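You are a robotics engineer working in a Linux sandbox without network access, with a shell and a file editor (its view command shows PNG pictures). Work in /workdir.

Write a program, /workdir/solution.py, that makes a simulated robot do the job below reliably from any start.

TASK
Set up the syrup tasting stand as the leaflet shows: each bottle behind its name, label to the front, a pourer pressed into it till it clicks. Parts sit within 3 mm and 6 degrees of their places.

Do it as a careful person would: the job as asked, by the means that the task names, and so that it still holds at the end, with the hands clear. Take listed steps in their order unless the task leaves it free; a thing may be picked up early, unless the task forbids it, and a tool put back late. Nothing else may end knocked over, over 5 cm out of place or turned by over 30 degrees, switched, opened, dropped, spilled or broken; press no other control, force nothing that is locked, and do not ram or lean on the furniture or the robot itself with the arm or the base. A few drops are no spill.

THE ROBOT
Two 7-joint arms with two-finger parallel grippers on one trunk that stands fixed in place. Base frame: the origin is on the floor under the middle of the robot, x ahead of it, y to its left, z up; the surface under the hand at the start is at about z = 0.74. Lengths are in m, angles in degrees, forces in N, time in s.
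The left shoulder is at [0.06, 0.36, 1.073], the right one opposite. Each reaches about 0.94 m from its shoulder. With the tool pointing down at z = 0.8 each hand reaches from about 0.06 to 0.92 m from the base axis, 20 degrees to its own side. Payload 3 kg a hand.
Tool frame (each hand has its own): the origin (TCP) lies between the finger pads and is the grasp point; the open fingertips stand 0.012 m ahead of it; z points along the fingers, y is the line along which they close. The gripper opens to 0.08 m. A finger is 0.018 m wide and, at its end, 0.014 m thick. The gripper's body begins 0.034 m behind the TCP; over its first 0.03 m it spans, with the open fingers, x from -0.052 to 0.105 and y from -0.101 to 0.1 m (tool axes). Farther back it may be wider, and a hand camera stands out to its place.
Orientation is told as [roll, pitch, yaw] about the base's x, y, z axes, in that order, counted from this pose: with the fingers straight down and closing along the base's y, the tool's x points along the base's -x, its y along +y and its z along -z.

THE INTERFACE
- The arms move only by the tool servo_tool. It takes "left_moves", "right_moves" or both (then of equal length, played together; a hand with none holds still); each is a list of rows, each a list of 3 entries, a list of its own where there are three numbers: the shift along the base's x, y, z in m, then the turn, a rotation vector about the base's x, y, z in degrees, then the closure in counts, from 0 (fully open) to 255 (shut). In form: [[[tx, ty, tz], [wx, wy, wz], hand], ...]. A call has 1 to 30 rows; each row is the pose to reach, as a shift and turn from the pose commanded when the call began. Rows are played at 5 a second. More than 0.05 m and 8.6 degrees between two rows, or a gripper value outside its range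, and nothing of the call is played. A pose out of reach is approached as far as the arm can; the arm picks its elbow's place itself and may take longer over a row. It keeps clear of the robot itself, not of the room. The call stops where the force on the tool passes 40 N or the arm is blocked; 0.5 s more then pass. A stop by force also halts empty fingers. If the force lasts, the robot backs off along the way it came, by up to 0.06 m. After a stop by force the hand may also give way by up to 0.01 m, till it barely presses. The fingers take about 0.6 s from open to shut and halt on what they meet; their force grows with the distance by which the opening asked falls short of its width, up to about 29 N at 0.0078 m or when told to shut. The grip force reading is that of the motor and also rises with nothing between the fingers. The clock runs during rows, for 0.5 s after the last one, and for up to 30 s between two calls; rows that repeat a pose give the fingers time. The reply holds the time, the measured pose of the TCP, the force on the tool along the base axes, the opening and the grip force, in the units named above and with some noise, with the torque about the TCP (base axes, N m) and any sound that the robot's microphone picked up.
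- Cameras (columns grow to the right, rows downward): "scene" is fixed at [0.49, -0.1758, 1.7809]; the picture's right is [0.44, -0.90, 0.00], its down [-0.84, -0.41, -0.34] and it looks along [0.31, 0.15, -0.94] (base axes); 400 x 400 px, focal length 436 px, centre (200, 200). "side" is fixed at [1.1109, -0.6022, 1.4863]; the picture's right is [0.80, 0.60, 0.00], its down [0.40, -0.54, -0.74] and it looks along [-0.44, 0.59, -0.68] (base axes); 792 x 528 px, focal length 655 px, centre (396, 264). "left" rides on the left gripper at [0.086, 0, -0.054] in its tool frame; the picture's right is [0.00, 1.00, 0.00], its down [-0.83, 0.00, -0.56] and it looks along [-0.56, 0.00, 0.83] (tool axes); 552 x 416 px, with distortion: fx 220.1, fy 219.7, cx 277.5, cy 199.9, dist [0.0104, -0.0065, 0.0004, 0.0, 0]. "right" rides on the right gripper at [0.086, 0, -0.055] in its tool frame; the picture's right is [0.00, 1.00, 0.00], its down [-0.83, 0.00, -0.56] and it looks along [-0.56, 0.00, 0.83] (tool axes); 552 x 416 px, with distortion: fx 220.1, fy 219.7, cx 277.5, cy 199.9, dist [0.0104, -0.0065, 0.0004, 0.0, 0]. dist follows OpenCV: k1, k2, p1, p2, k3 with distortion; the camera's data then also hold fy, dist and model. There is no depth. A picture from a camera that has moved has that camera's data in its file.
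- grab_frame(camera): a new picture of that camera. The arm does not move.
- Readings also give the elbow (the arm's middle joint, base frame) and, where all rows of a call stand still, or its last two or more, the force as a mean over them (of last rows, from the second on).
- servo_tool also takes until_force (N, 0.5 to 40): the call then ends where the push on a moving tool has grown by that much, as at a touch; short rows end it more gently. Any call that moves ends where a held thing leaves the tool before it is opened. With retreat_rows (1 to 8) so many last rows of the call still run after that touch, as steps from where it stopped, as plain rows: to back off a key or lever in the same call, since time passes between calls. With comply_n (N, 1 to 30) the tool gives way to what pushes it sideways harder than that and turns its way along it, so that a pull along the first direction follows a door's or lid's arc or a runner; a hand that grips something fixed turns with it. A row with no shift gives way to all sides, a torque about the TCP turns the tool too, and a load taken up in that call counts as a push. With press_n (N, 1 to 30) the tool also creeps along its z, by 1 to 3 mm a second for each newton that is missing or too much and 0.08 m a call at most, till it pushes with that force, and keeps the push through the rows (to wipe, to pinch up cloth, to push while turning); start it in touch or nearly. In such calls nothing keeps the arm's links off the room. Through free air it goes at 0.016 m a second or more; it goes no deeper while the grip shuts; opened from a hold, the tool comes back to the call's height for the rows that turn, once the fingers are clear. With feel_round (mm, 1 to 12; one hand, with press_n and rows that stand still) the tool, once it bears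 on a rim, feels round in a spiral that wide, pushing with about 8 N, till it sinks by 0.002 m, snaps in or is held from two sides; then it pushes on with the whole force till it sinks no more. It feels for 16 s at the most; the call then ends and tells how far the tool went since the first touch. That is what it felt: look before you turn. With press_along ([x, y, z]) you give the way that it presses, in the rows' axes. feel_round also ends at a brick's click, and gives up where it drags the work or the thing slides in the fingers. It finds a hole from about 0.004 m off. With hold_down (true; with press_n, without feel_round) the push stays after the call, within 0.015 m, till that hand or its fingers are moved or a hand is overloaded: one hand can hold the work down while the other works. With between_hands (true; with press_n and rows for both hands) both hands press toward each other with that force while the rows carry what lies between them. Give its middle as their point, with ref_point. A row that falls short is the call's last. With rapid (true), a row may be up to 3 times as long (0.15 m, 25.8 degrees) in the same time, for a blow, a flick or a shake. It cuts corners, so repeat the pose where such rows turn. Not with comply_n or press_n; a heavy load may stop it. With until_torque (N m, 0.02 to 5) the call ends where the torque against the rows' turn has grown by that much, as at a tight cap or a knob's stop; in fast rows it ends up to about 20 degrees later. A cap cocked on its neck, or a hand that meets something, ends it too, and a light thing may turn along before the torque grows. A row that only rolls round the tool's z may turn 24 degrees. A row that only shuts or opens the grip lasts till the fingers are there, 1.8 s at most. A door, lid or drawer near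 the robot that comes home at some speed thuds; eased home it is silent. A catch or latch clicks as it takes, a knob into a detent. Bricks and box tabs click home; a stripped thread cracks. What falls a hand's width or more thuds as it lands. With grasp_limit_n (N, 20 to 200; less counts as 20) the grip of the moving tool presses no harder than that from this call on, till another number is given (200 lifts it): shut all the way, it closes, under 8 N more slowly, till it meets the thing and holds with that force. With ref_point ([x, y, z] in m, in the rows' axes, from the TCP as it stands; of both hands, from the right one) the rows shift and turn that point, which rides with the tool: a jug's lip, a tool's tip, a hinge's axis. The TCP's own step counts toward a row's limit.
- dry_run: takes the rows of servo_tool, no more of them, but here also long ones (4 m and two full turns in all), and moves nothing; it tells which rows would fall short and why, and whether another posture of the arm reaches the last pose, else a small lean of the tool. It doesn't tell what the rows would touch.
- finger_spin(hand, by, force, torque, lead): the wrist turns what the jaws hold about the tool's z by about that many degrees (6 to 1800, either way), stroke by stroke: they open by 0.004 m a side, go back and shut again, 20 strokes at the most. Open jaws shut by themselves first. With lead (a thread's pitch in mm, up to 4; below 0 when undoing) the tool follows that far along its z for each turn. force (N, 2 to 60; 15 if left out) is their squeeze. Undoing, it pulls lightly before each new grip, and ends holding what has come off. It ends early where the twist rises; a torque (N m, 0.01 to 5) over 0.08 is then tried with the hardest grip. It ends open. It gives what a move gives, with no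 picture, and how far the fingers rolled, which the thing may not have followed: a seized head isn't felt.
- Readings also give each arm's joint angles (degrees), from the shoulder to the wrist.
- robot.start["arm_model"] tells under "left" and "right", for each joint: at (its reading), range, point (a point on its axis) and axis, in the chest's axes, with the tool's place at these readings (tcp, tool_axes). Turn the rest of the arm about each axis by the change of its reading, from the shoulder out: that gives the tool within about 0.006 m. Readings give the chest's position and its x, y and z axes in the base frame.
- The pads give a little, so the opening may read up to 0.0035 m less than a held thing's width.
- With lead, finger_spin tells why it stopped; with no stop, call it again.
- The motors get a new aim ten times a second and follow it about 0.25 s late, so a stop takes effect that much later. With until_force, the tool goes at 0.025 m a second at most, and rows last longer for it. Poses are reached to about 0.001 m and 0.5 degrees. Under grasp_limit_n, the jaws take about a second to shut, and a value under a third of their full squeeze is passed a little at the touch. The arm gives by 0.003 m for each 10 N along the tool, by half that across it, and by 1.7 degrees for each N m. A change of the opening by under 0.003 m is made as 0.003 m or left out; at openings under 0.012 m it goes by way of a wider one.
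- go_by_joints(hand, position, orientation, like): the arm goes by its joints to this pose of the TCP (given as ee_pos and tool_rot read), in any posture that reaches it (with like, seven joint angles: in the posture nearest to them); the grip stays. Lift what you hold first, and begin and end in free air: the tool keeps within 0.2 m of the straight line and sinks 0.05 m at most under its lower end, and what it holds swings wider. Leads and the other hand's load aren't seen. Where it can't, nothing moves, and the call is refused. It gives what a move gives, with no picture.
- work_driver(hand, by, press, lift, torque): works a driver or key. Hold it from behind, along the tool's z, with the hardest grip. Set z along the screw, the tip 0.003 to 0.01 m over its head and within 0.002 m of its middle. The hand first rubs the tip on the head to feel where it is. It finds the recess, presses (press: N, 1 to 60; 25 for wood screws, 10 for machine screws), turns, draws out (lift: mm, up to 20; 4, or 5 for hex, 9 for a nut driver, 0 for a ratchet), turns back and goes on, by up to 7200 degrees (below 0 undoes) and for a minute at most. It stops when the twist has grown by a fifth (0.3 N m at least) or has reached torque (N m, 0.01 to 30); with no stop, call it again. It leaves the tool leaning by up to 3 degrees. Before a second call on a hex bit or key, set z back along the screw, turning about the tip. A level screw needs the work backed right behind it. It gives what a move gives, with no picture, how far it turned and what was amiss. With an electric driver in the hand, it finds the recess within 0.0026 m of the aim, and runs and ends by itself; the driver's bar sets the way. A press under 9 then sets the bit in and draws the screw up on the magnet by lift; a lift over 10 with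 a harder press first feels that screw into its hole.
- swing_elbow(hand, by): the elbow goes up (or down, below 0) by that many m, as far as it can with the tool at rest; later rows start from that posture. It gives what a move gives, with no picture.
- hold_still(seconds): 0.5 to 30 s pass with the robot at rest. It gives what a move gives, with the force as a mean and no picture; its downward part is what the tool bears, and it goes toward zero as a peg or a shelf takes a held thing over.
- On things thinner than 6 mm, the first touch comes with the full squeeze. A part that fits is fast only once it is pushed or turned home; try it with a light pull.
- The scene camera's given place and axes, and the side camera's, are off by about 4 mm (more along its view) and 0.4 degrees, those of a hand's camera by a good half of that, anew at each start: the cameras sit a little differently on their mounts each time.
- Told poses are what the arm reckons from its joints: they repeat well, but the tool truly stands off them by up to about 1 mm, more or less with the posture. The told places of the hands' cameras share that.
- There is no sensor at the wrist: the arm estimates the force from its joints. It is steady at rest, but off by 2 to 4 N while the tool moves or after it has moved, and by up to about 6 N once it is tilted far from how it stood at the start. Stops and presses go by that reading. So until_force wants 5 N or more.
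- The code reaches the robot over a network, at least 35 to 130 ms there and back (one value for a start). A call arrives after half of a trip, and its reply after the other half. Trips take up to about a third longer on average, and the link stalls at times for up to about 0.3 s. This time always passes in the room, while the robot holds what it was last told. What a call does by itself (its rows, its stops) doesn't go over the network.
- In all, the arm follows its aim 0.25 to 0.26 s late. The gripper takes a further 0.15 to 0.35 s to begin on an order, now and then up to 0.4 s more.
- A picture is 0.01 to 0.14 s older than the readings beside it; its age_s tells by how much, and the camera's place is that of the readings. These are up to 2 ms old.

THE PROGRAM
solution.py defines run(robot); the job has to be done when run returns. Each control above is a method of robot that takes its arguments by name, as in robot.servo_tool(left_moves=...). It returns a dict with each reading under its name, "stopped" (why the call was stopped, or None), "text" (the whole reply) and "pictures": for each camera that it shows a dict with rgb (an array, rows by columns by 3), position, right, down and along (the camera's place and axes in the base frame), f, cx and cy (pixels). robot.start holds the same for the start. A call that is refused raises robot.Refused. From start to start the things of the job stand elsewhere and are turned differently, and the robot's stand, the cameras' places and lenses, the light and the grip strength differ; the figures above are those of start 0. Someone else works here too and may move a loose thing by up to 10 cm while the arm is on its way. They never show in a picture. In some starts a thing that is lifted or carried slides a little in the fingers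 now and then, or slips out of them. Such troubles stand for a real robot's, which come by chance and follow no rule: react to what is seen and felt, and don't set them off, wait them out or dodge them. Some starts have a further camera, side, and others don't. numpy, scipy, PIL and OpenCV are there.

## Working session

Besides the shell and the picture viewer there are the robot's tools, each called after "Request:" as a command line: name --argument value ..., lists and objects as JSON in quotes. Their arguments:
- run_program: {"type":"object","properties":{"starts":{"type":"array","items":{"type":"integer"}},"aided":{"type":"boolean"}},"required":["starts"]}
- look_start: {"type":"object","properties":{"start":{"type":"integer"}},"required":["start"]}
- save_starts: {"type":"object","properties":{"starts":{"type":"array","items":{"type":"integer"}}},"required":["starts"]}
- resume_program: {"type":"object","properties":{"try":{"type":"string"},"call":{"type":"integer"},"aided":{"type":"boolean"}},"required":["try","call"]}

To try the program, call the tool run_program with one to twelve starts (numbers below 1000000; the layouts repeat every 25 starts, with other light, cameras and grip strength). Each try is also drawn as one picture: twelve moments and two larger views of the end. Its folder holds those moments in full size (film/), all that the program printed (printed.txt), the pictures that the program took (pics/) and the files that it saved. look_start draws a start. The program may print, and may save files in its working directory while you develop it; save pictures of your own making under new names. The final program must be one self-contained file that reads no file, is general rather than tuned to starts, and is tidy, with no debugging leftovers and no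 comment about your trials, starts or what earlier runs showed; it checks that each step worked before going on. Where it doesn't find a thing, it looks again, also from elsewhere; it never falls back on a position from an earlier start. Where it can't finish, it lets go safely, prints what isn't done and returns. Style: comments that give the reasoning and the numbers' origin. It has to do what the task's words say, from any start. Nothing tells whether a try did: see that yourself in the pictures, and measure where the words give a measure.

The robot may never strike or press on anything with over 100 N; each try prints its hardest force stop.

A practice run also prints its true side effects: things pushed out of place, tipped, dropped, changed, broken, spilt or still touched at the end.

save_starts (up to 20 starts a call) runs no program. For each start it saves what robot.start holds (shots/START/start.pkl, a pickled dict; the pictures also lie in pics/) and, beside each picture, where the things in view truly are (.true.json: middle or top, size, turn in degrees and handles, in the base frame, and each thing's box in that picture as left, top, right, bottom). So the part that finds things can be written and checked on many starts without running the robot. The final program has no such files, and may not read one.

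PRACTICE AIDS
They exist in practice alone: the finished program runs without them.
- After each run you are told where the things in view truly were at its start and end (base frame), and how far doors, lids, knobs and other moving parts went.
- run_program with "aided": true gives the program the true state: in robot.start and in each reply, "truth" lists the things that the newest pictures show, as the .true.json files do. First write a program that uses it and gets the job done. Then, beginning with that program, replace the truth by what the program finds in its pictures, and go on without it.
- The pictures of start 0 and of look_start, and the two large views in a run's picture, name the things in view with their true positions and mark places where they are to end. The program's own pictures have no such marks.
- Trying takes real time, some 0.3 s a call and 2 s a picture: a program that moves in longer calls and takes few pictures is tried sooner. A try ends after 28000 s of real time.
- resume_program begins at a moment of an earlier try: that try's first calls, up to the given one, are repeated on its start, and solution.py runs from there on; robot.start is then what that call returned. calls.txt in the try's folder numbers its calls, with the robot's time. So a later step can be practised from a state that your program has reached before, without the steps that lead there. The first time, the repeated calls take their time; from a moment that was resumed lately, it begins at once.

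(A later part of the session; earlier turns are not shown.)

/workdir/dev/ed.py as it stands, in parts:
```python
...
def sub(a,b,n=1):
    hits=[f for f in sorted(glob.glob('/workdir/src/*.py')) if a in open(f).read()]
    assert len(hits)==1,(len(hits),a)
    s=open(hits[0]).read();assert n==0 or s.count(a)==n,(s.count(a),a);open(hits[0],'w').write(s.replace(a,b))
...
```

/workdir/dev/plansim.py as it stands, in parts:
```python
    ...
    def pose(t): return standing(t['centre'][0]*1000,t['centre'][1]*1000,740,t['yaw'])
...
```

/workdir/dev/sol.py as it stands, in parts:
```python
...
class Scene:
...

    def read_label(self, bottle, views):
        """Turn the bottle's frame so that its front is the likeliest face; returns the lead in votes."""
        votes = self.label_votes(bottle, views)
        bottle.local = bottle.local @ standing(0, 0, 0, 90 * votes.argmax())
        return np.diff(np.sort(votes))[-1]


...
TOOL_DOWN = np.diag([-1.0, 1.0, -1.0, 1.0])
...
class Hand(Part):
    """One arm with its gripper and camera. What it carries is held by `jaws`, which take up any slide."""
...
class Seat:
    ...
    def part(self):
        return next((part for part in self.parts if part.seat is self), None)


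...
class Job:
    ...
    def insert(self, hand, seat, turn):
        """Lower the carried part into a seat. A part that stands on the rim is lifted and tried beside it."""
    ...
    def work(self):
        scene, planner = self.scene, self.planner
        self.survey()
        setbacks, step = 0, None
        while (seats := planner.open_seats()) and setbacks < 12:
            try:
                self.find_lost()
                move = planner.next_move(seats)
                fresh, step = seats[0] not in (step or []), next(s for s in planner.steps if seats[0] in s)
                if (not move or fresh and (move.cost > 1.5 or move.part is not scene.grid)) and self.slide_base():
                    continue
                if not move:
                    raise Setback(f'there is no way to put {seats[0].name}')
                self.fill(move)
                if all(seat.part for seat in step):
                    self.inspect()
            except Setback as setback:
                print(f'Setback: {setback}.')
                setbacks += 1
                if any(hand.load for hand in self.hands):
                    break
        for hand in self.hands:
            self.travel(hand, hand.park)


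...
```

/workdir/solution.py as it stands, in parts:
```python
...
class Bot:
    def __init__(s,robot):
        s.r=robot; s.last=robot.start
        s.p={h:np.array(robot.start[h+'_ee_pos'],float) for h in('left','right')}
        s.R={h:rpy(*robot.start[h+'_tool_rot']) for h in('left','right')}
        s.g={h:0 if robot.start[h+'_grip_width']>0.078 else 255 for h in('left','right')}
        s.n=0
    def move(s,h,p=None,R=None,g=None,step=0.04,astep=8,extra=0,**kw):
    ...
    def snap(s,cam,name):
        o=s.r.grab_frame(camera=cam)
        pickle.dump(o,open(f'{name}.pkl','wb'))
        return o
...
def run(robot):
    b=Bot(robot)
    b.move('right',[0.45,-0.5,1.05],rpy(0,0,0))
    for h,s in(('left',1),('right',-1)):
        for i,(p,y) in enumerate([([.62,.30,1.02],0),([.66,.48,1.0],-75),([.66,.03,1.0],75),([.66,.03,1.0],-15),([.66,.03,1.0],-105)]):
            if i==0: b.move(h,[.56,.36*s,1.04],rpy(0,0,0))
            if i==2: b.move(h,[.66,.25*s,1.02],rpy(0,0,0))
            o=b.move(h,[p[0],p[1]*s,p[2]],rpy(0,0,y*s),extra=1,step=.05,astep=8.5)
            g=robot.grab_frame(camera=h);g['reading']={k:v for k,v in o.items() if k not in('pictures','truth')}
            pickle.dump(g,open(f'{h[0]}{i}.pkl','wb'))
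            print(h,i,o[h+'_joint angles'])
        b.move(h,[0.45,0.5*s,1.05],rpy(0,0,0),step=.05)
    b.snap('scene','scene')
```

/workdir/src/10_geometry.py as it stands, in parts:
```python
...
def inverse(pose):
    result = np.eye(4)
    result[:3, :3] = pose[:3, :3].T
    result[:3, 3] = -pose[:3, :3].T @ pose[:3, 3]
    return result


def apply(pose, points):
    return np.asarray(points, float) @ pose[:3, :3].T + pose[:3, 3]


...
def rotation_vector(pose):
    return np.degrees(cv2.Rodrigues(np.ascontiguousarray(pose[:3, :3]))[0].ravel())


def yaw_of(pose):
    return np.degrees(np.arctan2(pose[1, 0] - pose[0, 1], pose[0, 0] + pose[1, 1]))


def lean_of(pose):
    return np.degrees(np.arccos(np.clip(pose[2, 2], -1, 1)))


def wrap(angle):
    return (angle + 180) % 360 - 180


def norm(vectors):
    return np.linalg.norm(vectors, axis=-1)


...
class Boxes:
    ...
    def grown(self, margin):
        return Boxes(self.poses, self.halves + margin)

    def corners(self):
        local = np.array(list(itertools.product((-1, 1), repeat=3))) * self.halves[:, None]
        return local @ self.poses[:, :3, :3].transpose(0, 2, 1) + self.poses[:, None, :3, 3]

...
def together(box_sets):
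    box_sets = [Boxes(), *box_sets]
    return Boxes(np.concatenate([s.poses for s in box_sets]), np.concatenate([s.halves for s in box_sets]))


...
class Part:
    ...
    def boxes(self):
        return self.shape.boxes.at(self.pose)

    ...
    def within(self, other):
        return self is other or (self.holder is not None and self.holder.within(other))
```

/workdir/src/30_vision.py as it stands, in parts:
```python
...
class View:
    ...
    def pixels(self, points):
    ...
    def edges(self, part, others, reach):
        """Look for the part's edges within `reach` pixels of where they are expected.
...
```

```bash
cd /workdir && cat dev/plansim.py dev/pt.py dev/build.py dev/ed.py dev/geo.py dev/sh.py dev/tab.py; python3 dev/tab.py | head -80
```

```text
import sys;sys.path.insert(0,'/workdir/dev')
from pt import *
import geo,types
LEAF={0:(930,274,-86),2:(945,253,-104),4:(996,406,-90),8:(915,280,-98),11:(1011,253,-102),13:(975,298,-74),1:(933,370,-84),3:(975,292,-92),6:(939,427,-100),9:(930,334,-84),12:(978,361,-80),16:(963,274,-84)}
def make(s):
    robot=types.SimpleNamespace(start=geo.start(s));job=Job(robot);S=job.scene;T=geo.truth(s)
    def of(n): return [t for t in T if n in t['name']]
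    def pose(t): return standing(t['centre'][0]*1000,t['centre'][1]*1000,740,t['yaw'])
    S.base.put(pose(of('base')[0]));S.grid.put(pose(of('grid')[0]))
    for b in S.bottles:b.put(pose(of(b.name.split()[0])[0]))
    P=of('syrup');c=np.mean([t['centre'] for t in P],0);S.pourer_block.put(pose(dict(centre=c,yaw=P[0]['yaw']))@frame((0,5,0)))
    P=of('sign post');S.post_block.put(pose(dict(centre=np.mean([t['centre'] for t in P],0),yaw=P[0]['yaw'])))
    S.rest.put(pose(of('tasting sign')[0]))
    if s in LEAF: S.leaflet.put(standing(*LEAF[s][:2],740,LEAF[s][2]))
    else: S.leaflet.put(S.rest.pose@frame((-50,85,0)))
    S.unread=set();job.front_edge=531.
    for h in job.hands:h.aim=h.local=h.park
    return job
def sim(s):
    job=make(s);S=job.scene;P=job.planner;log=[];t0=time.time();step=None
    def goto(hand,goal):
        carried=hand.load.boxes.at(inverse(hand.pose)) if hand.load else Boxes()
        for m in(20.,8.):
            way=P.route(hand,hand.pose,goal,carried,S.obstacles(hand)+TABLE_TOP,m)
            if way:break
        hand.aim=hand.local=goal
        return '!!!' if not way else ('' if m==20 else '~')
    n=0
    while (seats:=P.open_seats()):
        move=P.next_move(seats)
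        fresh,step=seats[0] not in (step or []),next(x for x in P.steps if seats[0] in x)
        if (not move or fresh and (move.cost>1.5 or move.part in S.bottles)) and n<4:
            t=time.time();sl=P.base_move(job.front_edge)
            if sl:
                h,g,way=sl;old=S.base.pose;S.base.put(way[-1]@inverse(g.hold));n+=1
                log.append(f'BASE({old[0,3]:.0f},{old[1,3]:.0f},{yaw_of(old):.0f})>({S.base.pose[0,3]:.0f},{S.base.pose[1,3]:.0f},{yaw_of(S.base.pose):.0f}) {h.name[0]} g{g.cost:.1f} legs{len(way)} {time.time()-t:.0f}s');continue
        if not move: log.append('FAIL '+seats[0].name);break
        h,p,g,seat=move.hand,move.part,move.grasp,move.seat
        for o in job.hands:
            if o is not h:o.aim=o.local=o.park
        low,high=P.pick_poses(p,g);a=goto(h,high);h.load=p;p.put(high@inverse(g.hold),h.jaws)
        a+=goto(h,shifted(seat.pose(move.turn),(seat.depth+HOVER)*Z)@g.hold)
        h.load=None;p.put(seat.pose(move.turn),seat.holder,seat);h.aim=h.local=shifted(p.pose@g.hold,P.rise(p,g)*Z)
        log.append(f'{p.name[:3]}{h.name[0].upper()}{move.cost:.1f}'+('n' if g.width==20.8 else 'c' if g.width==20.5 else '')+a)
    print(s,f'{time.time()-t0:.0f}s',' '.join(log),flush=True)
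if __name__=='__main__':
    for s in map(int,sys.argv[1:]): sim(s)
import sys;sys.path.insert(0,'/workdir/dev')
import build;build.build()
import sol
from sol import *
import pickle,time,glob
from sheet import sheet
np.set_printoptions(precision=2,suppress=True,linewidth=200)
MOUNT={'left':(85.5,0,-54.3),'right':(85.6,0,-55.5)}
def tool_from_pic(p,h):
    Ct=np.array([[0,1,0],[-0.8268,0,-0.5625],[-0.5625,0,0.8268]]).T
    R=np.array([p['right'],p['down'],p['along']]).T@Ct.T
    T=np.eye(4);T[:3,:3]=R;T[:3,3]=1000*p['position']-R@MOUNT[h];return T
def blind(tool,opening):
    return (finger_boxes(opening)+BODY_EDGE).grown(1.5).at(tool)
def load(f,cams,opening=80):
    o=pickle.load(open(f,'rb'));h,p=list(o['pictures'].items())[0]
    v=View(p,cams[h]);v.hide(blind(tool_from_pic(p,h),opening) if h in MOUNT else Boxes());v.truth=o.get('truth');v.name=h;v.pic=p
    if h in MOUNT: v.tool=tool_from_pic(p,h)
    return v
def newcams(): return {'left':Camera(2.5,.25),'right':Camera(2.5,.25),'scene':Camera(5,.4),'side':Camera(5,.4)}
def shape_of(n):
    if 'bottle' in n: return bottle_shape(n.split()[0])
    return {'tasting stand base':base_shape,'sign post':post_shape,'drip grid':grid_shape,'tasting sign':sign_shape,'syrup pourer':pourer_shape,
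     'pourer block':lambda:wooden_block(140,90,20),'sign rest':lambda:wooden_block(120,44,20),'post block':lambda:wooden_block(130,50,24)}[n]()
def true_parts(views):
    T={}
    for v in views:
        for t in v.truth: T[t['name'],tuple(np.round(t['centre'],2))]=t
    P=[]
    for t in T.values():
        c=np.array(t['centre'])*1000;z=t['foot_top_z'][0]*1000
        p=Part(t['name'],shape_of(t['name']),standing(c[0],c[1],z,t['yaw']))
        if 'syrup' in t['name']: p.local=p.local@frame((0,.5,0))
        p.true=p.local.copy();P.append(p)
    return P
def draw(v,parts,scale=2,reach=2,only=None,flip=True):
    im=cv2.resize(np.clip(v.rgb[...,::-1]*200,0,255).astype(np.uint8),None,fx=scale,fy=scale,interpolation=cv2.INTER_CUBIC)
    parts=[p for p in parts if p.known]
    for p in only or parts:
        pts,g,off,cl=v.edges(p,together(o.boxes.grown(1) for o in parts if o is not p),reach)
        if not len(pts): continue
        for uv,o,c in zip(v.pixels(pts),off,cl):
            col=(0,255,0) if abs(o)<1 and c>.3 else (0,0,255) if c>.3 else (255,128,0)
            cv2.circle(im,tuple(int(round(x*16)) for x in (uv+.5)*scale-.5),14,col,-1,cv2.LINE_AA,4)
    return np.ascontiguousarray(im[::-1,::-1]) if flip else im
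def survey(s,cams,names='l0 l1 l2 l3 l4 r0 r1 r2 r3 r4'):
    return [load(f'/workdir/runs/009_start{s}/{n}.pkl',cams) for n in names.split()]
STARTS=(0,1,2,3,4,6,8,9,11,12,13,16)
def calibrated(s):
    f=f'/tmp/cal{s}.pkl'
    cams=newcams();V=survey(s,cams);P=true_parts(V);hc=[cams['left'],cams['right']]
    try:
        c,L=pickle.load(open(f,'rb'))
        for a,b in zip(hc,c):a.correction=b
        for p,l in zip(P,L):p.local=l
    except FileNotFoundError:
        fit(V,P,{p:ON_TABLE for p in P},hc,noise=4)
        pickle.dump(([c.correction for c in hc],[p.local for p in P]),open(f,'wb'))
    return cams,V,P
import glob,sys
def source(): return ''.join(open(f).read() for f in sorted(glob.glob('/workdir/src/*.py')))
def build(extra=''):
    open('/workdir/dev/sol.py','w').write(source())
if __name__=='__main__':
    build()
    open('/workdir/solution.py','w').write(source().rstrip()+'\n'+''.join('\n\n'+open(f).read() for f in sys.argv[1:]))
import glob
def sub(a,b,n=1):
    hits=[f for f in sorted(glob.glob('/workdir/src/*.py')) if a in open(f).read()]
    assert len(hits)==1,(len(hits),a)
    s=open(hits[0]).read();assert n==0 or s.count(a)==n,(s.count(a),a);open(hits[0],'w').write(s.replace(a,b))
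def cut(a,b,new):
    """replace from a up to (not including) b"""
    hits=[f for f in sorted(glob.glob('/workdir/src/*.py')) if a in open(f).read()]
    assert len(hits)==1,(len(hits),a)
    s=open(hits[0]).read();assert s.count(a)==1,a;i=s.index(a);j=s.index(b,i+1) if b else len(s);open(hits[0],'w').write(s[:i]+new+s[j:])
import numpy as np,cv2,pickle,json,glob
from scipy.spatial.transform import Rotation as Rot
def Rz(d): return Rot.from_euler('z',d,degrees=True).as_matrix()
def proj(c,P):
    Q=(P-c['position'])@np.array([c['right'],c['down'],c['along']]).T
    x=Q[...,0]/Q[...,2];y=Q[...,1]/Q[...,2]
    if 'dist' in c:
        k1,k2,p1,p2,k3=c['dist'];r2=x*x+y*y;k=1+k1*r2+k2*r2*r2
        x,y=x*k+2*p1*x*y+p2*(r2+2*x*x),y*k+p1*(r2+2*y*y)+2*p2*x*y
    return np.stack([c['cx']+c['f']*x,c['cy']+c.get('fy',c['f'])*y],-1)
def rect(c,o,ex,ey,w,h,res):
    u,v=np.meshgrid(np.arange(-w/2,w/2,res),np.arange(h/2,-h/2,-res))
    uv=proj(c,np.array(o)+u[...,None]*ex+v[...,None]*ey).astype(np.float32)
    return cv2.remap(np.ascontiguousarray(c['rgb'][...,::-1]),uv[...,0],uv[...,1],cv2.INTER_CUBIC)
def truth(s):
    T={}
    for f in glob.glob(f'/workdir/shots/{s}/pics/*.true.json'):
        for t in json.load(open(f))['things']: T[(t['name'],tuple(t['centre']))]=t
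    return list(T.values())
def start(s): return pickle.load(open(f'/workdir/shots/{s}/start.pkl','rb'))
def ruled(c,o,ex,ey,w,h,res,step=0.01):
    im=rect(c,o,np.array(ex,float),np.array(ey,float),w,h,res)
    ov=im.copy()
    for k in range(-50,51):
        x=int(round((w/2+k*step)/res));y=int(round((h/2+k*step)/res))
        col=(0,0,255) if k==0 else (255,255,0) if k%5==0 else (255,128,0)
        cv2.line(ov,(x,0),(x,9999),col,1);cv2.line(ov,(0,y),(9999,y),col,1)
    return cv2.addWeighted(im,.7,ov,.3,0)
import sys,pickle,cv2,numpy as np
sys.path.insert(0,'/workdir/dev')
from sheet import sheet
def pic(f):
    o=pickle.load(open(f,'rb')); return list(o['pictures'].values())[0]
if __name__=='__main__':
    run,out,cols,scale=sys.argv[1:5]
    sheet([np.ascontiguousarray(pic(f'{run}/{n}.pkl')['rgb'][::-1,::-1,::-1]) for n in sys.argv[5:]],out,int(cols),float(scale))
import json,glob,pickle
for s in range(25):
    T={}
    for f in glob.glob(f'shots/{s}/pics/*.true.json'):
        for t in json.load(open(f))['things']:
            T[(t['name'],tuple(t['centre']))]=t
    d=pickle.load(open(f'shots/{s}/start.pkl','rb'))
    print('==',s,list(d['pictures']),d['left_ee_pos'],d['right_ee_pos'], d['chest position'],[ (k,p['rgb'].shape[:2],round(p['f'])) for k,p in d['pictures'].items()])
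    print('  ',' | '.join(f"{k[0].replace(' taster bottle','').replace('tasting ','')} {k[1][0]:.2f},{k[1][1]:.2f},{k[1][2]:.3f} {t['yaw']:.0f}" for k,t in sorted(T.items()) if 'syrup' not in k[0]), sum('syrup' in k[0] for k in T))
== 0 ['scene', 'right', 'left', 'side'] [0.5883, 0.1288, 1.0205] [0.5853, -0.3796, 1.0568] [0.0, 0.0001, 1.0728] [('scene', (400, 400), 436), ('right', (416, 552), 220), ('left', (416, 552), 220), ('side', (528, 792), 655)]
   caramel 0.75,0.16,0.789 -106 | drip grid 0.58,-0.06,0.748 75 | grape 0.62,0.16,0.789 -56 | lemon 0.67,0.09,0.789 -100 | mint 0.74,0.29,0.789 -113 | pourer block 0.65,-0.33,0.750 -127 | rose 0.79,0.38,0.789 -123 | sign post 0.83,-0.36,0.833 -101 | sign post 0.84,-0.29,0.833 -101 | sign 0.82,0.17,0.775 -84 | stand base 0.83,-0.13,0.753 10 5
== 1 ['scene', 'right', 'left', 'side'] [0.4612, 0.7226, 0.9987] [0.5036, -0.1951, 1.0398] [-0.0002, 0.0, 1.073] [('scene', (400, 400), 371), ('right', (416, 552), 220), ('left', (416, 552), 220), ('side', (528, 792), 565)]
   caramel 0.76,0.29,0.789 140 | drip grid 0.61,0.01,0.748 78 | grape 0.58,0.31,0.789 -65 | lemon 0.61,0.22,0.789 -103 | mint 0.68,0.24,0.789 -76 | pourer block 0.68,-0.29,0.750 -89 | rose 0.71,0.42,0.789 -107 | sign post 0.86,-0.34,0.833 -109 | sign post 0.88,-0.28,0.833 -109 | sign 0.85,0.30,0.775 -91 | stand base 0.74,0.00,0.753 -92 5
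== 2 ['scene', 'right', 'left', 'side'] [0.407, 0.0529, 1.0929] [0.4715, -0.3421, 1.0706] [0.0, 0.0002, 1.0728] [('scene', (400, 400), 356), ('right', (416, 552), 220), ('left', (416, 552), 220), ('side', (528, 792), 711)]
   caramel 0.70,0.06,0.789 -77 | drip grid 0.60,-0.13,0.748 89 | grape 0.60,0.20,0.789 -102 | lemon 0.63,0.12,0.789 -82 | mint 0.71,0.23,0.789 142 | pourer block 0.63,-0.41,0.750 -112 | rose 0.79,0.34,0.789 -106 | sign post 0.84,-0.34,0.833 -76 | sign post 0.86,-0.41,0.833 -76 | sign 0.82,0.14,0.775 -81 | stand base 0.80,-0.21,0.753 4 5
== 3 ['scene', 'right', 'left', 'side'] [0.4666, 0.2204, 1.0477] [0.6228, -0.3188, 1.0117] [0.0, 0.0, 1.073] [('scene', (400, 400), 347), ('right', (416, 552), 220), ('left', (416, 552), 220), ('side', (528, 792), 550)]
   caramel 0.77,0.22,0.789 -88 | drip grid 0.59,0.07,0.748 -90 | grape 0.67,0.30,0.789 -74 | lemon 0.76,0.10,0.789 -100 | mint 0.68,0.20,0.789 -96 | pourer block 0.68,-0.28,0.750 -95 | rose 0.72,0.44,0.789 -113 | sign post 0.82,-0.34,0.833 -99 | sign post 0.83,-0.27,0.833 -99 | sign 0.87,0.31,0.775 -83 | stand base 0.82,-0.09,0.753 -175 5
== 4 ['scene', 'right', 'left', 'side'] [0.5124, 0.2725, 1.0141] [0.6019, -0.2723, 1.0167] [-0.0, 0.0, 1.073] [('scene', (400, 400), 334), ('right', (416, 552), 220), ('left', (416, 552), 220), ('side', (528, 792), 612)]
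   caramel 0.76,0.24,0.789 -78 | drip grid 0.57,0.05,0.748 86 | grape 0.59,0.37,0.789 -61 | lemon 0.68,0.30,0.789 24 | mint 0.76,0.36,0.789 -98 | pourer block 0.63,-0.27,0.750 -58 | rose 0.77,0.47,0.789 -72 | sign post 0.83,-0.21,0.833 -83 | sign post 0.83,-0.28,0.833 -83 | sign 0.92,0.32,0.775 -70 | stand base 0.72,0.02,0.753 -80 5
== 5 ['scene', 'right', 'left', 'side'] [0.5164, 0.2108, 1.0457] [0.5692, -0.2124, 1.0122] [-0.0, 0.0001, 1.0731] [('scene', (400, 400), 362), ('right', (416, 552), 220), ('left', (416, 552), 220), ('side', (528, 792), 556)]
   caramel 0.79,0.27,0.789 -92 | drip grid 0.59,-0.06,0.748 109 | grape 0.62,0.35,0.789 -61 | lemon 0.60,0.15,0.789 -74 | mint 0.64,0.25,0.789 -109 | pourer block 0.64,-0.32,0.750 -108 | rose 0.76,0.40,0.789 89 | sign post 0.82,-0.25,0.833 -72 | sign post 0.84,-0.32,0.833 -72 | sign 0.91,0.17,0.775 -91 | stand base 0.75,-0.01,0.753 -95 5
== 6 ['scene', 'right', 'left', 'side'] [0.6157, 0.2948, 1.09] [0.6623, -0.1689, 1.0427] [-0.0001, -0.0001, 1.073] [('scene', (400, 400), 372), ('right', (416, 552), 220), ('left', (416, 552), 220), ('side', (528, 792), 725)]
   caramel 0.74,0.27,0.789 -131 | drip grid 0.58,0.09,0.748 -86 | grape 0.58,0.43,0.789 -89 | lemon 0.65,0.33,0.789 84 | mint 0.79,0.41,0.789 -89 | pourer block 0.62,-0.20,0.750 -71 | rose 0.73,0.50,0.789 -106 | sign post 0.78,-0.13,0.833 -87 | sign post 0.79,-0.20,0.833 -87 | sign 0.83,0.31,0.775 -90 | stand base 0.81,0.03,0.753 13 5
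== 7 ['scene', 'right', 'left', 'side'] [0.5375, 0.1908, 1.0813] [0.5829, -0.3146, 1.0478] [-0.0001, 0.0, 1.0731] [('scene', (400, 400), 392), ('right', (416, 552), 220), ('left', (416, 552), 220), ('side', (528, 792), 631)]
   caramel 0.69,0.17,0.789 -98 | drip grid 0.57,0.00,0.748 -91 | grape 0.60,0.32,0.789 -51 | lemon 0.59,0.16,0.789 -86 | mint 0.65,0.26,0.789 -101 | pourer block 0.61,-0.32,0.750 -99 | rose 0.76,0.40,0.789 -72 | sign post 0.87,-0.21,0.833 -71 | sign post 0.89,-0.28,0.833 -71 | sign 0.86,0.29,0.775 -95 | stand base 0.74,-0.04,0.753 -89 5
== 8 ['scene', 'right', 'left', 'side'] [0.5535, 0.1637, 1.0383] [0.3211, -0.6887, 0.9978] [0.0001, -0.0, 1.0728] [('scene', (400, 400), 540), ('right', (416, 552), 220), ('left', (416, 552), 220), ('side', (528, 792), 725)]
   caramel 0.74,0.10,0.789 75 | drip grid 0.63,-0.07,0.748 72 | grape 0.66,0.23,0.789 -57 | lemon 0.74,0.02,0.789 -159 | mint 0.74,0.25,0.789 -139 | rose 0.65,0.31,0.789 -119 | sign post 0.76,-0.43,0.833 -110 | sign post 0.78,-0.36,0.833 -110 | sign rest 0.83,0.18,0.750 -103 | sign 0.83,0.18,0.775 -103 | stand base 0.91,-0.18,0.753 24 5
== 9 ['scene', 'right', 'left', 'side'] [0.4933, 0.2553, 1.0758] [0.5409, -0.286, 1.018] [-0.0, -0.0001, 1.0731] [('scene', (400, 400), 398), ('right', (416, 552), 220), ('left', (416, 552), 220), ('side', (528, 792), 590)]
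   caramel 0.68,0.24,0.789 -122 | drip grid 0.57,0.04,0.748 -102 | grape 0.58,0.30,0.789 105 | lemon 0.59,0.20,0.789 -72 | mint 0.76,0.33,0.789 -25 | pourer block 0.65,-0.30,0.750 -87 | rose 0.66,0.37,0.789 165 | sign post 0.77,-0.30,0.833 -106 | sign post 0.79,-0.24,0.833 -106 | sign 0.84,0.19,0.775 -92 | stand base 0.72,0.02,0.753 -86 5
== 10 ['scene', 'right', 'left', 'side'] [0.5923, 0.2186, 1.0316] [0.5864, -0.3003, 1.0521] [-0.0001, 0.0, 1.0732] [('scene', (400, 400), 419), ('right', (416, 552), 220), ('left', (416, 552), 220), ('side', (528, 792), 725)]
   caramel 0.79,0.20,0.789 -100 | drip grid 0.62,0.01,0.748 -103 | grape 0.69,0.32,0.789 -61 | lemon 0.65,0.24,0.789 -74 | mint 0.78,0.33,0.789 -90 | pourer block 0.67,-0.31,0.750 -104 | rose 0.74,0.42,0.789 -101 | sign post 0.80,-0.32,0.833 -112 | sign post 0.82,-0.25,0.833 -112 | sign 0.85,0.27,0.775 -87 | stand base 0.85,-0.04,0.753 -163 5
== 11 ['scene', 'right', 'left', 'side'] [0.5633, 0.1997, 1.0914] [0.5364, -0.2393, 1.0584] [0.0, -0.0001, 1.0729] [('scene', (400, 400), 354), ('right', (416, 552), 220), ('left', (416, 552), 220), ('side', (528, 792), 569)]
   caramel 0.63,0.23,0.789 174 | drip grid 0.58,-0.01,0.748 -87 | grape 0.60,0.15,0.789 167 | lemon 0.76,0.10,0.789 -68 | mint 0.73,0.32,0.789 90 | pourer block 0.65,-0.31,0.750 -88 | rose 0.72,0.39,0.789 -74 | sign post 0.75,-0.27,0.833 -76 | sign post 0.77,-0.34,0.833 -76 | sign 0.86,0.18,0.775 -82 | stand base 0.81,-0.12,0.753 170 5
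== 12 ['scene', 'right', 'left', 'side'] [0.4683, 0.2288, 1.0037] [0.4945, -0.2185, 1.0761] [0.0001, -0.0001, 1.0729] [('scene', (400, 400), 343), ('right', (416, 552), 220), ('left', (416, 552), 220), ('side', (528, 792), 656)]
   caramel 0.78,0.19,0.789 -127 | drip grid 0.87,-0.09,0.748 65 | grape 0.58,0.20,0.789 -10 | lemon 0.68,0.17,0.789 -77 | mint 0.77,0.30,0.789 -60 | pourer block 0.63,-0.30,0.750 -104 | rose 0.69,0.41,0.789 -78 | sign post 0.77,-0.28,0.833 -72 | sign post 0.79,-0.34,0.833 -72 | sign 0.87,0.28,0.775 -98 | stand base 0.70,-0.04,0.753 -87 5
== 13 ['scene', 'right', 'left', 'side'] [0.5834, 0.1662, 1.007] [0.5728, -0.2335, 1.0489] [0.0001, -0.0002, 1.0728] [('scene', (400, 400), 319), ('right', (416, 552), 220), ('left', (416, 552), 220), ('side', (528, 792), 573)]
   caramel 0.78,0.25,0.789 -98 | drip grid 0.64,-0.09,0.748 -72 | grape 0.69,0.36,0.789 -97 | lemon 0.60,0.14,0.789 -102 | mint 0.67,0.22,0.789 -73 | pourer block 0.61,-0.32,0.750 -103 | rose 0.74,0.44,0.789 -121 | sign post 0.81,-0.32,0.833 -129 | sign post 0.86,-0.27,0.833 -129 | sign 0.86,0.27,0.775 -81 | stand base 0.89,-0.07,0.753 -20 5
== 14 ['scene', 'right', 'left', 'side'] [0.439, 0.2975, 1.088] [0.6066, -0.1269, 0.9934] [-0.0001, 0.0003, 1.0728] [('scene', (400, 400), 373), ('right', (416, 552), 220), ('left', (416, 552), 220), ('side', (528, 792), 547)]
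   caramel 0.75,0.31,0.789 -72 | drip grid 0.60,0.04,0.748 -90 | grape 0.58,0.46,0.789 -44 | lemon 0.67,0.34,0.789 -109 | mint 0.73,0.45,0.789 -93 | pourer block 0.63,-0.18,0.750 -77 | rose 0.77,0.52,0.789 134 | sign post 0.86,-0.12,0.833 -54 | sign post 0.90,-0.17,0.833 -54 | sign 0.86,0.32,0.775 -94 | stand base 0.71,0.09,0.753 -85 5
== 15 ['scene', 'right', 'left', 'side'] [0.5281, 0.1938, 1.0169] [0.5269, -0.2348, 1.0231] [-0.0, -0.0, 1.0731] [('scene', (400, 400), 417), ('right', (416, 552), 220), ('left', (416, 552), 220), ('side', (528, 792), 599)]
   caramel 0.72,0.23,0.789 -115 | drip grid 0.59,-0.04,0.748 -84 | grape 0.66,0.32,0.789 47 | lemon 0.65,0.21,0.789 -5 | mint 0.76,0.30,0.789 -172 | pourer block 0.64,-0.28,0.750 -104 | rose 0.78,0.42,0.789 -73 | sign post 0.88,-0.23,0.833 -109 | sign post 0.90,-0.17,0.833 -109 | sign 0.86,0.26,0.775 -90 | stand base 0.75,-0.00,0.753 -92 5
== 16 ['scene', 'right', 'left', 'side'] [0.6292, 0.1063, 1.0491] [0.5459, -0.3801, 1.0508] [-0.0002, 0.0001, 1.073] [('scene', (400, 400), 486), ('right', (416, 552), 220), ('left', (416, 552), 220), ('side', (528, 792), 519)]
   caramel 0.69,0.05,0.789 -97 | drip grid 0.61,-0.08,0.748 -96 | grape 0.60,0.21,0.789 -154 | lemon 0.60,0.12,0.789 -115 | mint 0.71,0.24,0.789 8 | pourer block 0.63,-0.36,0.750 -110 | rose 0.81,0.31,0.789 -97 | sign post 0.79,-0.37,0.833 -89 | sign post 0.79,-0.44,0.833 -89 | sign 0.79,0.10,0.775 -88 | stand base 0.84,-0.19,0.753 2 5
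== 17 ['scene', 'right', 'left', 'side'] [0.5532, 0.2017, 1.0215] [0.5793, -0.2861, 1.074] [-0.0001, -0.0003, 1.0731] [('scene', (400, 400), 341), ('right', (416, 552), 220), ('left', (416, 552), 220), ('side', (528, 792), 527)]
   caramel 0.80,0.26,0.789 -68 | drip grid 0.64,-0.03,0.748 -80 | grape 0.70,0.33,0.789 -70 | lemon 0.70,0.22,0.789 -87 | mint 0.78,0.33,0.789 -61 | pourer block 0.65,-0.28,0.750 -95 | rose 0.68,0.44,0.789 -104 | sign post 0.83,-0.32,0.833 -116 | sign post 0.86,-0.25,0.833 -116 | sign 0.89,0.30,0.775 -87 | stand base 0.77,0.00,0.753 -95 5
== 18 ['scene', 'right', 'left', 'side'] [0.5358, 0.1808, 1.0803] [0.6259, -0.2527, 1.0549] [-0.0, 0.0001, 1.0729] [('scene', (400, 400), 397), ('right', (416, 552), 220), ('left', (416, 552), 220), ('side', (528, 792), 725)]
   caramel 0.82,0.18,0.789 -115 | drip grid 0.64,-0.07,0.748 -83 | grape 0.69,0.20,0.789 -90 | lemon 0.62,0.17,0.789 -90 | mint 0.76,0.26,0.789 -110 | pourer block 0.68,-0.32,0.750 -110 | rose 0.78,0.40,0.789 35 | sign post 0.86,-0.30,0.833 -69 | sign post 0.89,-0.37,0.833 -69 | sign 0.91,0.23,0.775 -88 | stand base 0.79,-0.03,0.753 -80 5
== 19 ['scene', 'right', 'left', 'side'] [0.5035, 0.3087, 1.0522] [0.516, -0.1449, 1.0801] [0.0001, 0.0, 1.073] [('scene', (400, 400), 357), ('right', (416, 552), 220), ('left', (416, 552), 220), ('side', (528, 792), 602)]
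   caramel 0.74,0.27,0.789 -86 | drip grid 0.60,0.07,0.748 -86 | grape 0.62,0.34,0.789 57 | lemon 0.65,0.26,0.789 -90 | mint 0.71,0.38,0.789 -23 | pourer block 0.61,-0.27,0.750 -100 | rose 0.78,0.45,0.789 -164 | sign post 0.84,-0.19,0.833 -70 | sign post 0.86,-0.25,0.833 -70 | sign 0.84,0.37,0.775 -85 | stand base 0.71,0.01,0.753 -88 5
== 20 ['scene', 'right', 'left', 'side'] [0.6121, 0.2425, 1.0855] [0.5905, -0.2112, 1.0214] [0.0001, 0.0, 1.0729] [('scene', (400, 400), 312), ('right', (416, 552), 220), ('left', (416, 552), 220), ('side', (528, 792), 725)]
   caramel 0.78,0.20,0.789 -113 | drip grid 0.60,-0.04,0.748 -81 | grape 0.59,0.38,0.789 -97 | lemon 0.64,0.25,0.789 -93 | mint 0.71,0.38,0.789 -78 | pourer block 0.64,-0.28,0.750 -67 | rose 0.72,0.44,0.789 -88 | sign post 0.76,-0.29,0.833 -111 | sign post 0.78,-0.22,0.833 -111 | sign 0.86,0.30,0.775 -97 | stand base 0.84,-0.02,0.753 158 5
== 21 ['scene', 'right', 'left', 'side'] [0.5304, 0.2256, 0.996] [0.5819, -0.3046, 1.0022] [0.0, 0.0, 1.0729] [('scene', (400, 400), 346), ('right', (416, 552), 220), ('left', (416, 552), 220), ('side', (528, 792), 609)]
   caramel 0.75,0.23,0.789 -87 | drip grid 0.60,0.09,0.748 -90 | grape 0.58,0.29,0.789 -52 | lemon 0.67,0.25,0.789 -67 | mint 0.72,0.33,0.789 -84 | pourer block 0.63,-0.27,0.750 -92 | rose 0.67,0.45,0.789 110 | sign post 0.75,-0.22,0.833 -76 | sign post 0.77,-0.29,0.833 -76 | sign 0.84,0.30,0.775 -74 | stand base 0.85,-0.05,0.753 -14 5
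== 22 ['scene', 'right', 'left', 'side'] [0.4893, 0.1572, 1.0686] [0.5916, -0.2566, 1.0299] [-0.0, -0.0001, 1.0731] [('scene', (400, 400), 319), ('right', (416, 552), 220), ('left', (416, 552), 220), ('side', (528, 792), 516)]
   caramel 0.74,0.16,0.789 100 | drip grid 0.59,0.08,0.748 94 | grape 0.62,0.26,0.789 -91 | lemon 0.67,0.13,0.789 -53 | mint 0.75,0.36,0.789 -121 | pourer block 0.65,-0.30,0.750 -102 | rose 0.68,0.44,0.789 -86 | sign post 0.81,-0.27,0.833 -80 | sign post 0.82,-0.34,0.833 -80 | sign 0.85,0.30,0.775 -79 | stand base 0.83,-0.06,0.753 -23 5
== 23 ['scene', 'right', 'left', 'side'] [0.5886, 0.2738, 0.9906] [0.5785, -0.1989, 1.0487] [0.0001, 0.0001, 1.073] [('scene', (400, 400), 327), ('right', (416, 552), 220), ('left', (416, 552), 220), ('side', (528, 792), 613)]
   caramel 0.70,0.34,0.789 152 | drip grid 0.61,0.16,0.748 -99 | grape 0.73,0.43,0.789 -82 | lemon 0.63,0.34,0.789 -108 | mint 0.79,0.34,0.789 -92 | pourer block 0.62,-0.19,0.750 -66 | rose 0.71,0.53,0.789 -75 | sign post 0.75,-0.21,0.833 -93 | sign post 0.75,-0.14,0.833 -93 | sign 0.91,0.33,0.775 -90 | stand base 0.76,0.08,0.753 -92 5
== 24 ['scene', 'right', 'left', 'side'] [0.5255, 0.2557, 1.0016] [0.5894, -0.2783, 1.0842] [-0.0, -0.0001, 1.073] [('scene', (400, 400), 365), ('right', (416, 552), 220), ('left', (416, 552), 220), ('side', (528, 792), 510)]
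   caramel 0.69,0.26,0.789 -87 | drip grid 0.82,0.01,0.748 -91 | grape 0.63,0.33,0.789 -2 | lemon 0.60,0.24,0.789 -101 | mint 0.79,0.30,0.789 -99 | pourer block 0.66,-0.23,0.750 -91 | rose 0.68,0.43,0.789 -84 | sign post 0.81,-0.27,0.833 -90 | sign post 0.81,-0.20,0.833 -90 | sign 0.89,0.21,0.775 -96 | stand base 0.68,0.03,0.753 -100 5
```

View /workdir/start0/pics/000_side.png

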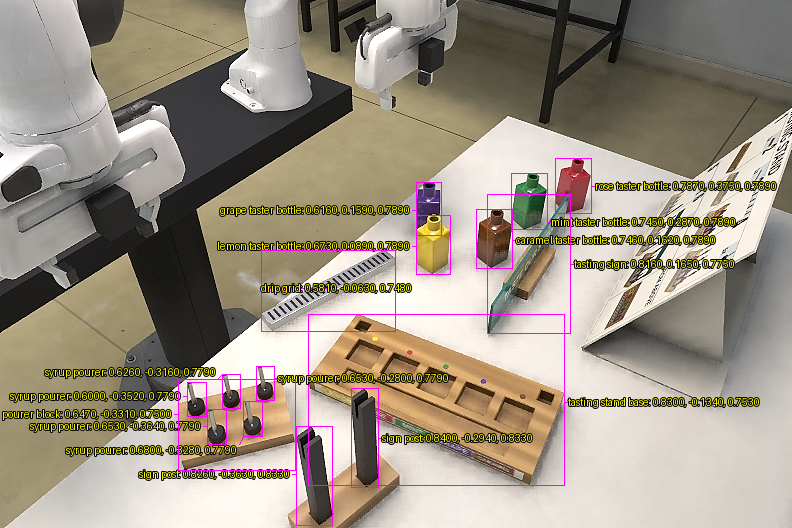

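```bash
cd /workdir && cat > dev/tail.py <<'EOF'
# ======== development logging (not part of the final program)
import pickle as _pk, time as _time, traceback as _tb, functools as _ft
np.set_printoptions(precision=1, suppress=True, linewidth=220)
_LOG = open('log.txt', 'w'); _S = dict(n=0, depth=0, clock=0, truth={}, calls=0, job=None)
def L(*a): print(f"[{_S['calls']:4d} {_S['clock']:6.1f}]", '  ' * _S['depth'], *a, file=_LOG, flush=True)
def _p(pose): return f'({pose[0,3]:.1f},{pose[1,3]:.1f},{pose[2,3]:.1f} y{yaw_of(pose):.1f} l{lean_of(pose):.1f})'
def _t(pose): return _p(pose @ TOOL_DOWN)
def _name(a):
    if isinstance(a, Part): return a.name
    if isinstance(a, Seat): return a.name
    if isinstance(a, Grasp): return f'G{_t(a.hold)}w{a.width}'
    if isinstance(a, Move): return f'{a.hand.name} {a.part.name} {_name(a.grasp)} turn {a.turn} cost {a.cost:.1f}'
    if isinstance(a, np.ndarray) and a.shape == (4, 4): return _t(a) if a[2, 2] < 0 else _p(a)
    if isinstance(a, (bool, int, float, str, np.floating, np.bool_)) or a is None: return str(a)
    return '.'
def _wrap(cls, name):
    if not hasattr(cls, name): return
    f = getattr(cls, name)
    def g(self, *a, **k):
        L(name, *map(_name, a)); _S['depth'] += 1; t = _time.process_time()
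        try:
            r = f(self, *a, **k)
            if r is not None and _name(r) != '.' or _time.process_time() - t > 3: L('=', _name(r), f'{_time.process_time()-t:.1f}s')
            return r
        except Setback as e:
            L('!', e); raise
        finally: _S['depth'] -= 1
    setattr(cls, name, g)
for _n in [n for n in vars(Job) if not n.startswith('_') and n not in ('calibrate', 'travel', 'work')]: _wrap(Job, _n)
for _n in ('find', 'read_label'): _wrap(Scene, _n)
for _n in ('base_move',): _wrap(Planner, _n)
_KEY = {'base': 'stand base', 'drip grid': 'drip grid', 'pourer': 'syrup pourer', 'post': 'sign post', 'sign': 'tasting sign'}
def _true(part):
    key = _KEY.get(part.name, part.name.split()[0] + ' taster' if 'bottle' in part.name else part.name)
    T = [t for t in _S['truth'] if key in t['name']]
    if not T: return ''
    c = part.shape.boxes.corners().reshape(-1, 3); mid = apply(part.pose, [0, 0, (c[:, 2].max() + c[:, 2].min()) / 2])
    t = min(T, key=lambda t: norm(1000 * np.array(t['centre']) - mid))
    return f"{mid - 1000 * np.array(t['centre'])} {wrap(yaw_of(part.pose) - t['yaw']):.1f} t{t.get('tilt', 0)}"
def _draw(v, parts):
    im = cv2.resize(np.clip(v.rgb[..., ::-1] * 200, 0, 255).astype(np.uint8), None, fx=2, fy=2, interpolation=cv2.INTER_CUBIC)
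    parts = [p for p in parts if p.known]
    for p in parts:
        pts, g, off, cl = v.edges(p, together(o.boxes.grown(1) for o in parts if o is not p), 2)
        for uv, o, c in zip(v.pixels(pts), off, cl):
            col = (0, 255, 0) if abs(o) < 1 and c > .3 else (0, 0, 255) if c > .3 else (255, 128, 0)
            cv2.circle(im, tuple(int(round(x * 16)) for x in (uv + .5) * 2 - .5), 12, col, -1, cv2.LINE_AA, 4)
    return np.ascontiguousarray(im[::-1, ::-1])
def _state():
    job = _S['job']; P = job.scene.parts; H = P + [h.jaws for h in job.hands]
    seats = [s for st in job.planner.steps for s in st]
    return dict(parts=[(p.name, p.local, H.index(p.holder) if p.holder else None, p.lost, seats.index(p.seat) if p.seat in seats else None) for p in P],
                hands=[(h.local, h.jaws.local, h.opening, P.index(h.load) if h.load else None, h.camera.correction, h.camera.information) for h in job.hands],
                unread=[P.index(b) for b in job.scene.unread], edge=getattr(job, 'front_edge', None))
_fit = fit
def fit(views, parts, loose, *a, **k):
    before = {p: p.pose for p in loose}
    r = _fit(views, parts, loose, *a, **k)
    if parts[0].name != 'pads':
        def one(p):
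            d = inverse(before[p]) @ p.pose; n, s = np.array([r[q] for q in r if q.within(p)] or [(0, 0)]).T
            q = _S['job'].hands[0].load or _S['job'].hands[1].load if p.name == 'jaws' else p
            return f'{p.name} d{d[:3,3]}{rotation_vector(d)} n{n.sum():.0f} s{n @ s / max(1, n.sum()):.2f} E{_true(q)}' if n.sum() else ''
        L(f'fit {len(views)}v #{getattr(views[-1], "n", "")}:', *[f"\n{' ' * 22}{s}" if len(loose) > 1 else s for s in map(one, loose) if s])
    return r
_look = Hand.look
def _look2(self):
    v = _look(self); v.n = _S['n'] = _S['n'] + 1
    pic = _S['last']['pictures'][self.name]
    _pk.dump(dict(pictures={self.name: pic}, truth=_S['truth'], state=_state()), open(f'v{v.n:03d}.pkl', 'wb'))
    L(f'look #{v.n} {self.name} {_t(self.pose)} open {self.opening:.1f}')
    return v
Hand.look = _look2
class _Robot:
    def __init__(self, r): self._r = r; self.start = r.start
    def __getattr__(self, n):
        f = getattr(self._r, n)
        def g(**k):
            r = f(**k); _S['calls'] += 1; _S['last'] = r; _S['clock'] = r.get('clock', _S['clock'])
            if n == 'grab_frame': _S['truth'] = r.get('truth') or []
            elif n != 'dry_run':
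                h = k.get('hand') or ('left' if 'left_moves' in k else 'right'); rows = k.get(h + '_moves', [])
                L(f"> {n[:5]} {h[0]} {len(rows)}r", {a: b for a, b in k.items() if 'moves' not in a and a != 'hand'} or '', 1000 * np.array(r[h + '_ee_pos']), np.array(r[h + '_tool_rot']),
                  'F', np.array(r[h + '_force']), f"w{1000 * r[h + '_grip_width']:.1f}", 'q', np.round(r[h + '_joint angles']).astype(int), r['stopped'] or '',
                  *[l for l in r['text'].splitlines() if l.startswith('heard')])
            return r
        return g
_init = Job.__init__
def _init2(self, robot): _init(self, robot); _S['job'] = self
Job.__init__ = _init2
_run = run
def run(robot):
    try: _run(_Robot(robot))
    except Exception: L(_tb.format_exc()); print(_tb.format_exc()[-600:])
    L('end'); _pk.dump(_state(), open('end.pkl', 'wb'))
EOF
python3 - <<'EOF'
import sys;sys.path.insert(0,'/workdir/dev')
from ed import *
sub("(move.cost > 1.5 or move.part is not scene.grid)","(move.cost > 1.5 or move.part in scene.bottles)")
EOF
cp solution.py dev/survey_solution.py; python3 dev/build.py dev/tail.py; python3 dev/plansim.py 5 2 10 20
```

```text
5 4s driL0.3 BASE(748,-9,-95)>(641,-40,-80) r g0.1 legs2 2s carL0.4 graL0.0 minL0.0 rosL0.1 lemL0.0 pouR0.0 pouR0.0 pouR0.0 pouR0.0 pouR0.0 posR0.0 posR0.4 sigL3.1
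2 8s driR0.4 BASE(801,-211,4)>(641,-140,79) r g0.0 legs2 3s carL0.0 graL0.9 minL0.0 rosL1.2~ lemR1.5n pouR0.0 pouR0.0 pouR0.0 pouR0.0 pouR0.0 posR0.4 posR0.4 sigL0.8
10 3s driR1.4 BASE(848,-40,-163)>(626,-40,-88) r g0.6 legs2 2s carL0.0 graL0.4 minL0.0 rosL0.0 lemL0.0 pouR0.0 pouR0.0 pouR0.0 pouR0.0 pouR0.0 posR0.0 posR0.0 sigL0.4
20 13s BASE(841,-22,158)>(806,20,-172) r g0.6 legs1 10s driL0.4 BASE(806,20,-172)>(641,0,-82) r g0.3 legs2 2s carL0.0 graL0.0 minL0.0 rosL0.0 lemL0.0 pouR0.0 pouR0.0 pouR0.0 pouR0.0 pouR0.0 posR0.0 posR0.4 sigL0.7
```

Request:
run_program --starts '[5,10]' --aided true

```text
start 5: the program ran to its end; ended at 9 s after 5 calls; force stops 0; side effects: none; picture: runs/010_start5/film.png
truly, at the start (base frame, m): tasting stand base middle [0.748, -0.009, 0.753], turned -95.0 degrees; lemon taster bottle middle [0.597, 0.154, 0.789], turned -74.0 degrees; rose taster bottle middle [0.762, 0.4, 0.789], turned 89.0 degrees; mint taster bottle middle [0.64, 0.25, 0.789], turned -109.0 degrees; grape taster bottle middle [0.617, 0.35, 0.789], turned -61.0 degrees; caramel taster bottle middle [0.79, 0.269, 0.789], turned -92.0 degrees; sign post middle [0.819, -0.25, 0.833], turned -72.0 degrees; sign post middle [0.841, -0.316, 0.833], turned -72.0 degrees; drip grid middle [0.591, -0.064, 0.748], turned 109.0 degrees; tasting sign middle [0.911, 0.168, 0.775], turned -91.0 degrees; syrup pourer middle [0.628, -0.272, 0.779], turned -108.0 degrees; syrup pourer middle [0.614, -0.315, 0.779], turned -108.0 degrees; syrup pourer middle [0.6, -0.357, 0.779], turned -108.0 degrees; syrup pourer middle [0.668, -0.309, 0.779], turned -108.0 degrees; syrup pourer middle [0.654, -0.352, 0.779], turned -108.0 degrees; pourer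 block middle [0.638, -0.323, 0.75], turned -108.0 degrees
truly, at the end (base frame, m): tasting stand base middle [0.748, -0.009, 0.753], turned -95.0 degrees; lemon taster bottle middle [0.597, 0.154, 0.789], turned -74.0 degrees; rose taster bottle middle [0.762, 0.4, 0.789], turned 89.0 degrees; mint taster bottle middle [0.64, 0.25, 0.789], turned -109.0 degrees; grape taster bottle middle [0.617, 0.35, 0.789], turned -61.0 degrees; caramel taster bottle middle [0.79, 0.269, 0.789], turned -92.0 degrees; sign post middle [0.819, -0.25, 0.833], turned -72.0 degrees; sign post middle [0.841, -0.316, 0.833], turned -72.0 degrees; drip grid middle [0.591, -0.064, 0.748], turned 109.0 degrees; tasting sign middle [0.911, 0.168, 0.775], turned -91.0 degrees; syrup pourer middle [0.628, -0.272, 0.779], turned -108.0 degrees; syrup pourer middle [0.614, -0.315, 0.779], turned -108.0 degrees; syrup pourer middle [0.6, -0.357, 0.779], turned -108.0 degrees; syrup pourer middle [0.668, -0.309, 0.779], turned -108.0 degrees; syrup pourer middle [0.654, -0.352, 0.779], turned -108.0 degrees; pourer block middle [0.638, -0.323, 0.75], turned -108.0 degrees
~~^^
  File "solution.py", line 1357, in g
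    r = f(self, *a, **k)
  File "solution.py", line 1125, in survey
    sweeps = [self.sweep(hand) for hand in self.hands]
              ~~~~~~~~~~^^^^^^
  File "solution.py", line 1357, in g
    r = f(self, *a, **k)
  File "solution.py", line 1114, in sweep
    self.travel(hand, tool_pose((x, y * hand.side, z), yaw * hand.side))
    ~~~~~~~~~~~^^^^^^^^^^^^^^^^^^^^^^^^^^^^^^^^^^^^^^^^^^^^^^^^^^^^^^^^^
  File "solution.py", line 1087, in travel
    raise Setback(f'the {hand.name} hand has no free way')
<run_path>.Setback: the left hand has no free way

start 10: the program ran to its end; ended at 9 s after 5 calls; force stops 0; side effects: none; picture: runs/010_start10/film.png
truly, at the start (base frame, m): tasting stand base middle [0.848, -0.04, 0.753], turned -163.0 degrees; lemon taster bottle middle [0.651, 0.244, 0.789], turned -74.0 degrees; rose taster bottle middle [0.741, 0.425, 0.789], turned -101.0 degrees; mint taster bottle middle [0.777, 0.326, 0.789], turned -90.0 degrees; grape taster bottle middle [0.694, 0.316, 0.789], turned -61.0 degrees; caramel taster bottle middle [0.785, 0.203, 0.789], turned -100.0 degrees; sign post middle [0.821, -0.253, 0.833], turned -112.0 degrees; sign post middle [0.795, -0.318, 0.833], turned -112.0 degrees; drip grid middle [0.616, 0.006, 0.748], turned -103.0 degrees; tasting sign middle [0.85, 0.268, 0.775], turned -87.0 degrees; syrup pourer middle [0.66, -0.259, 0.779], turned -104.0 degrees; syrup pourer middle [0.649, -0.302, 0.779], turned -104.0 degrees; syrup pourer middle [0.639, -0.346, 0.779], turned -104.0 degrees; syrup pourer middle [0.703, -0.293, 0.779], turned -104.0 degrees; syrup pourer middle [0.692, -0.337, 0.779], turned -104.0 degrees; pourer block middle [0.674, -0.308, 0.75], turned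 -104.0 degrees
truly, at the end (base frame, m): tasting stand base middle [0.848, -0.04, 0.753], turned -163.0 degrees; lemon taster bottle middle [0.651, 0.244, 0.789], turned -74.0 degrees; rose taster bottle middle [0.741, 0.425, 0.789], turned -101.0 degrees; mint taster bottle middle [0.777, 0.326, 0.789], turned -90.0 degrees; grape taster bottle middle [0.694, 0.316, 0.789], turned -61.0 degrees; caramel taster bottle middle [0.785, 0.203, 0.789], turned -100.0 degrees; sign post middle [0.821, -0.253, 0.833], turned -112.0 degrees; sign post middle [0.795, -0.318, 0.833], turned -112.0 degrees; drip grid middle [0.616, 0.006, 0.748], turned -103.0 degrees; tasting sign middle [0.85, 0.268, 0.775], turned -87.0 degrees; syrup pourer middle [0.66, -0.259, 0.779], turned -104.0 degrees; syrup pourer middle [0.649, -0.302, 0.779], turned -104.0 degrees; syrup pourer middle [0.639, -0.346, 0.779], turned -104.0 degrees; syrup pourer middle [0.703, -0.293, 0.779], turned -104.0 degrees; syrup pourer middle [0.692, -0.337, 0.779], turned -104.0 degrees; sign rest middle [0.85, 0.268, 0.75], turned -87.0 degrees
~~^^
  File "solution.py", line 1357, in g
    r = f(self, *a, **k)
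  File "solution.py", line 1125, in survey
    sweeps = [self.sweep(hand) for hand in self.hands]
              ~~~~~~~~~~^^^^^^
  File "solution.py", line 1357, in g
    r = f(self, *a, **k)
  File "solution.py", line 1114, in sweep
    self.travel(hand, tool_pose((x, y * hand.side, z), yaw * hand.side))
    ~~~~~~~~~~~^^^^^^^^^^^^^^^^^^^^^^^^^^^^^^^^^^^^^^^^^^^^^^^^^^^^^^^^^
  File "solution.py", line 1087, in travel
    raise Setback(f'the {hand.name} hand has no free way')
<run_path>.Setback: the left hand has no free way
```

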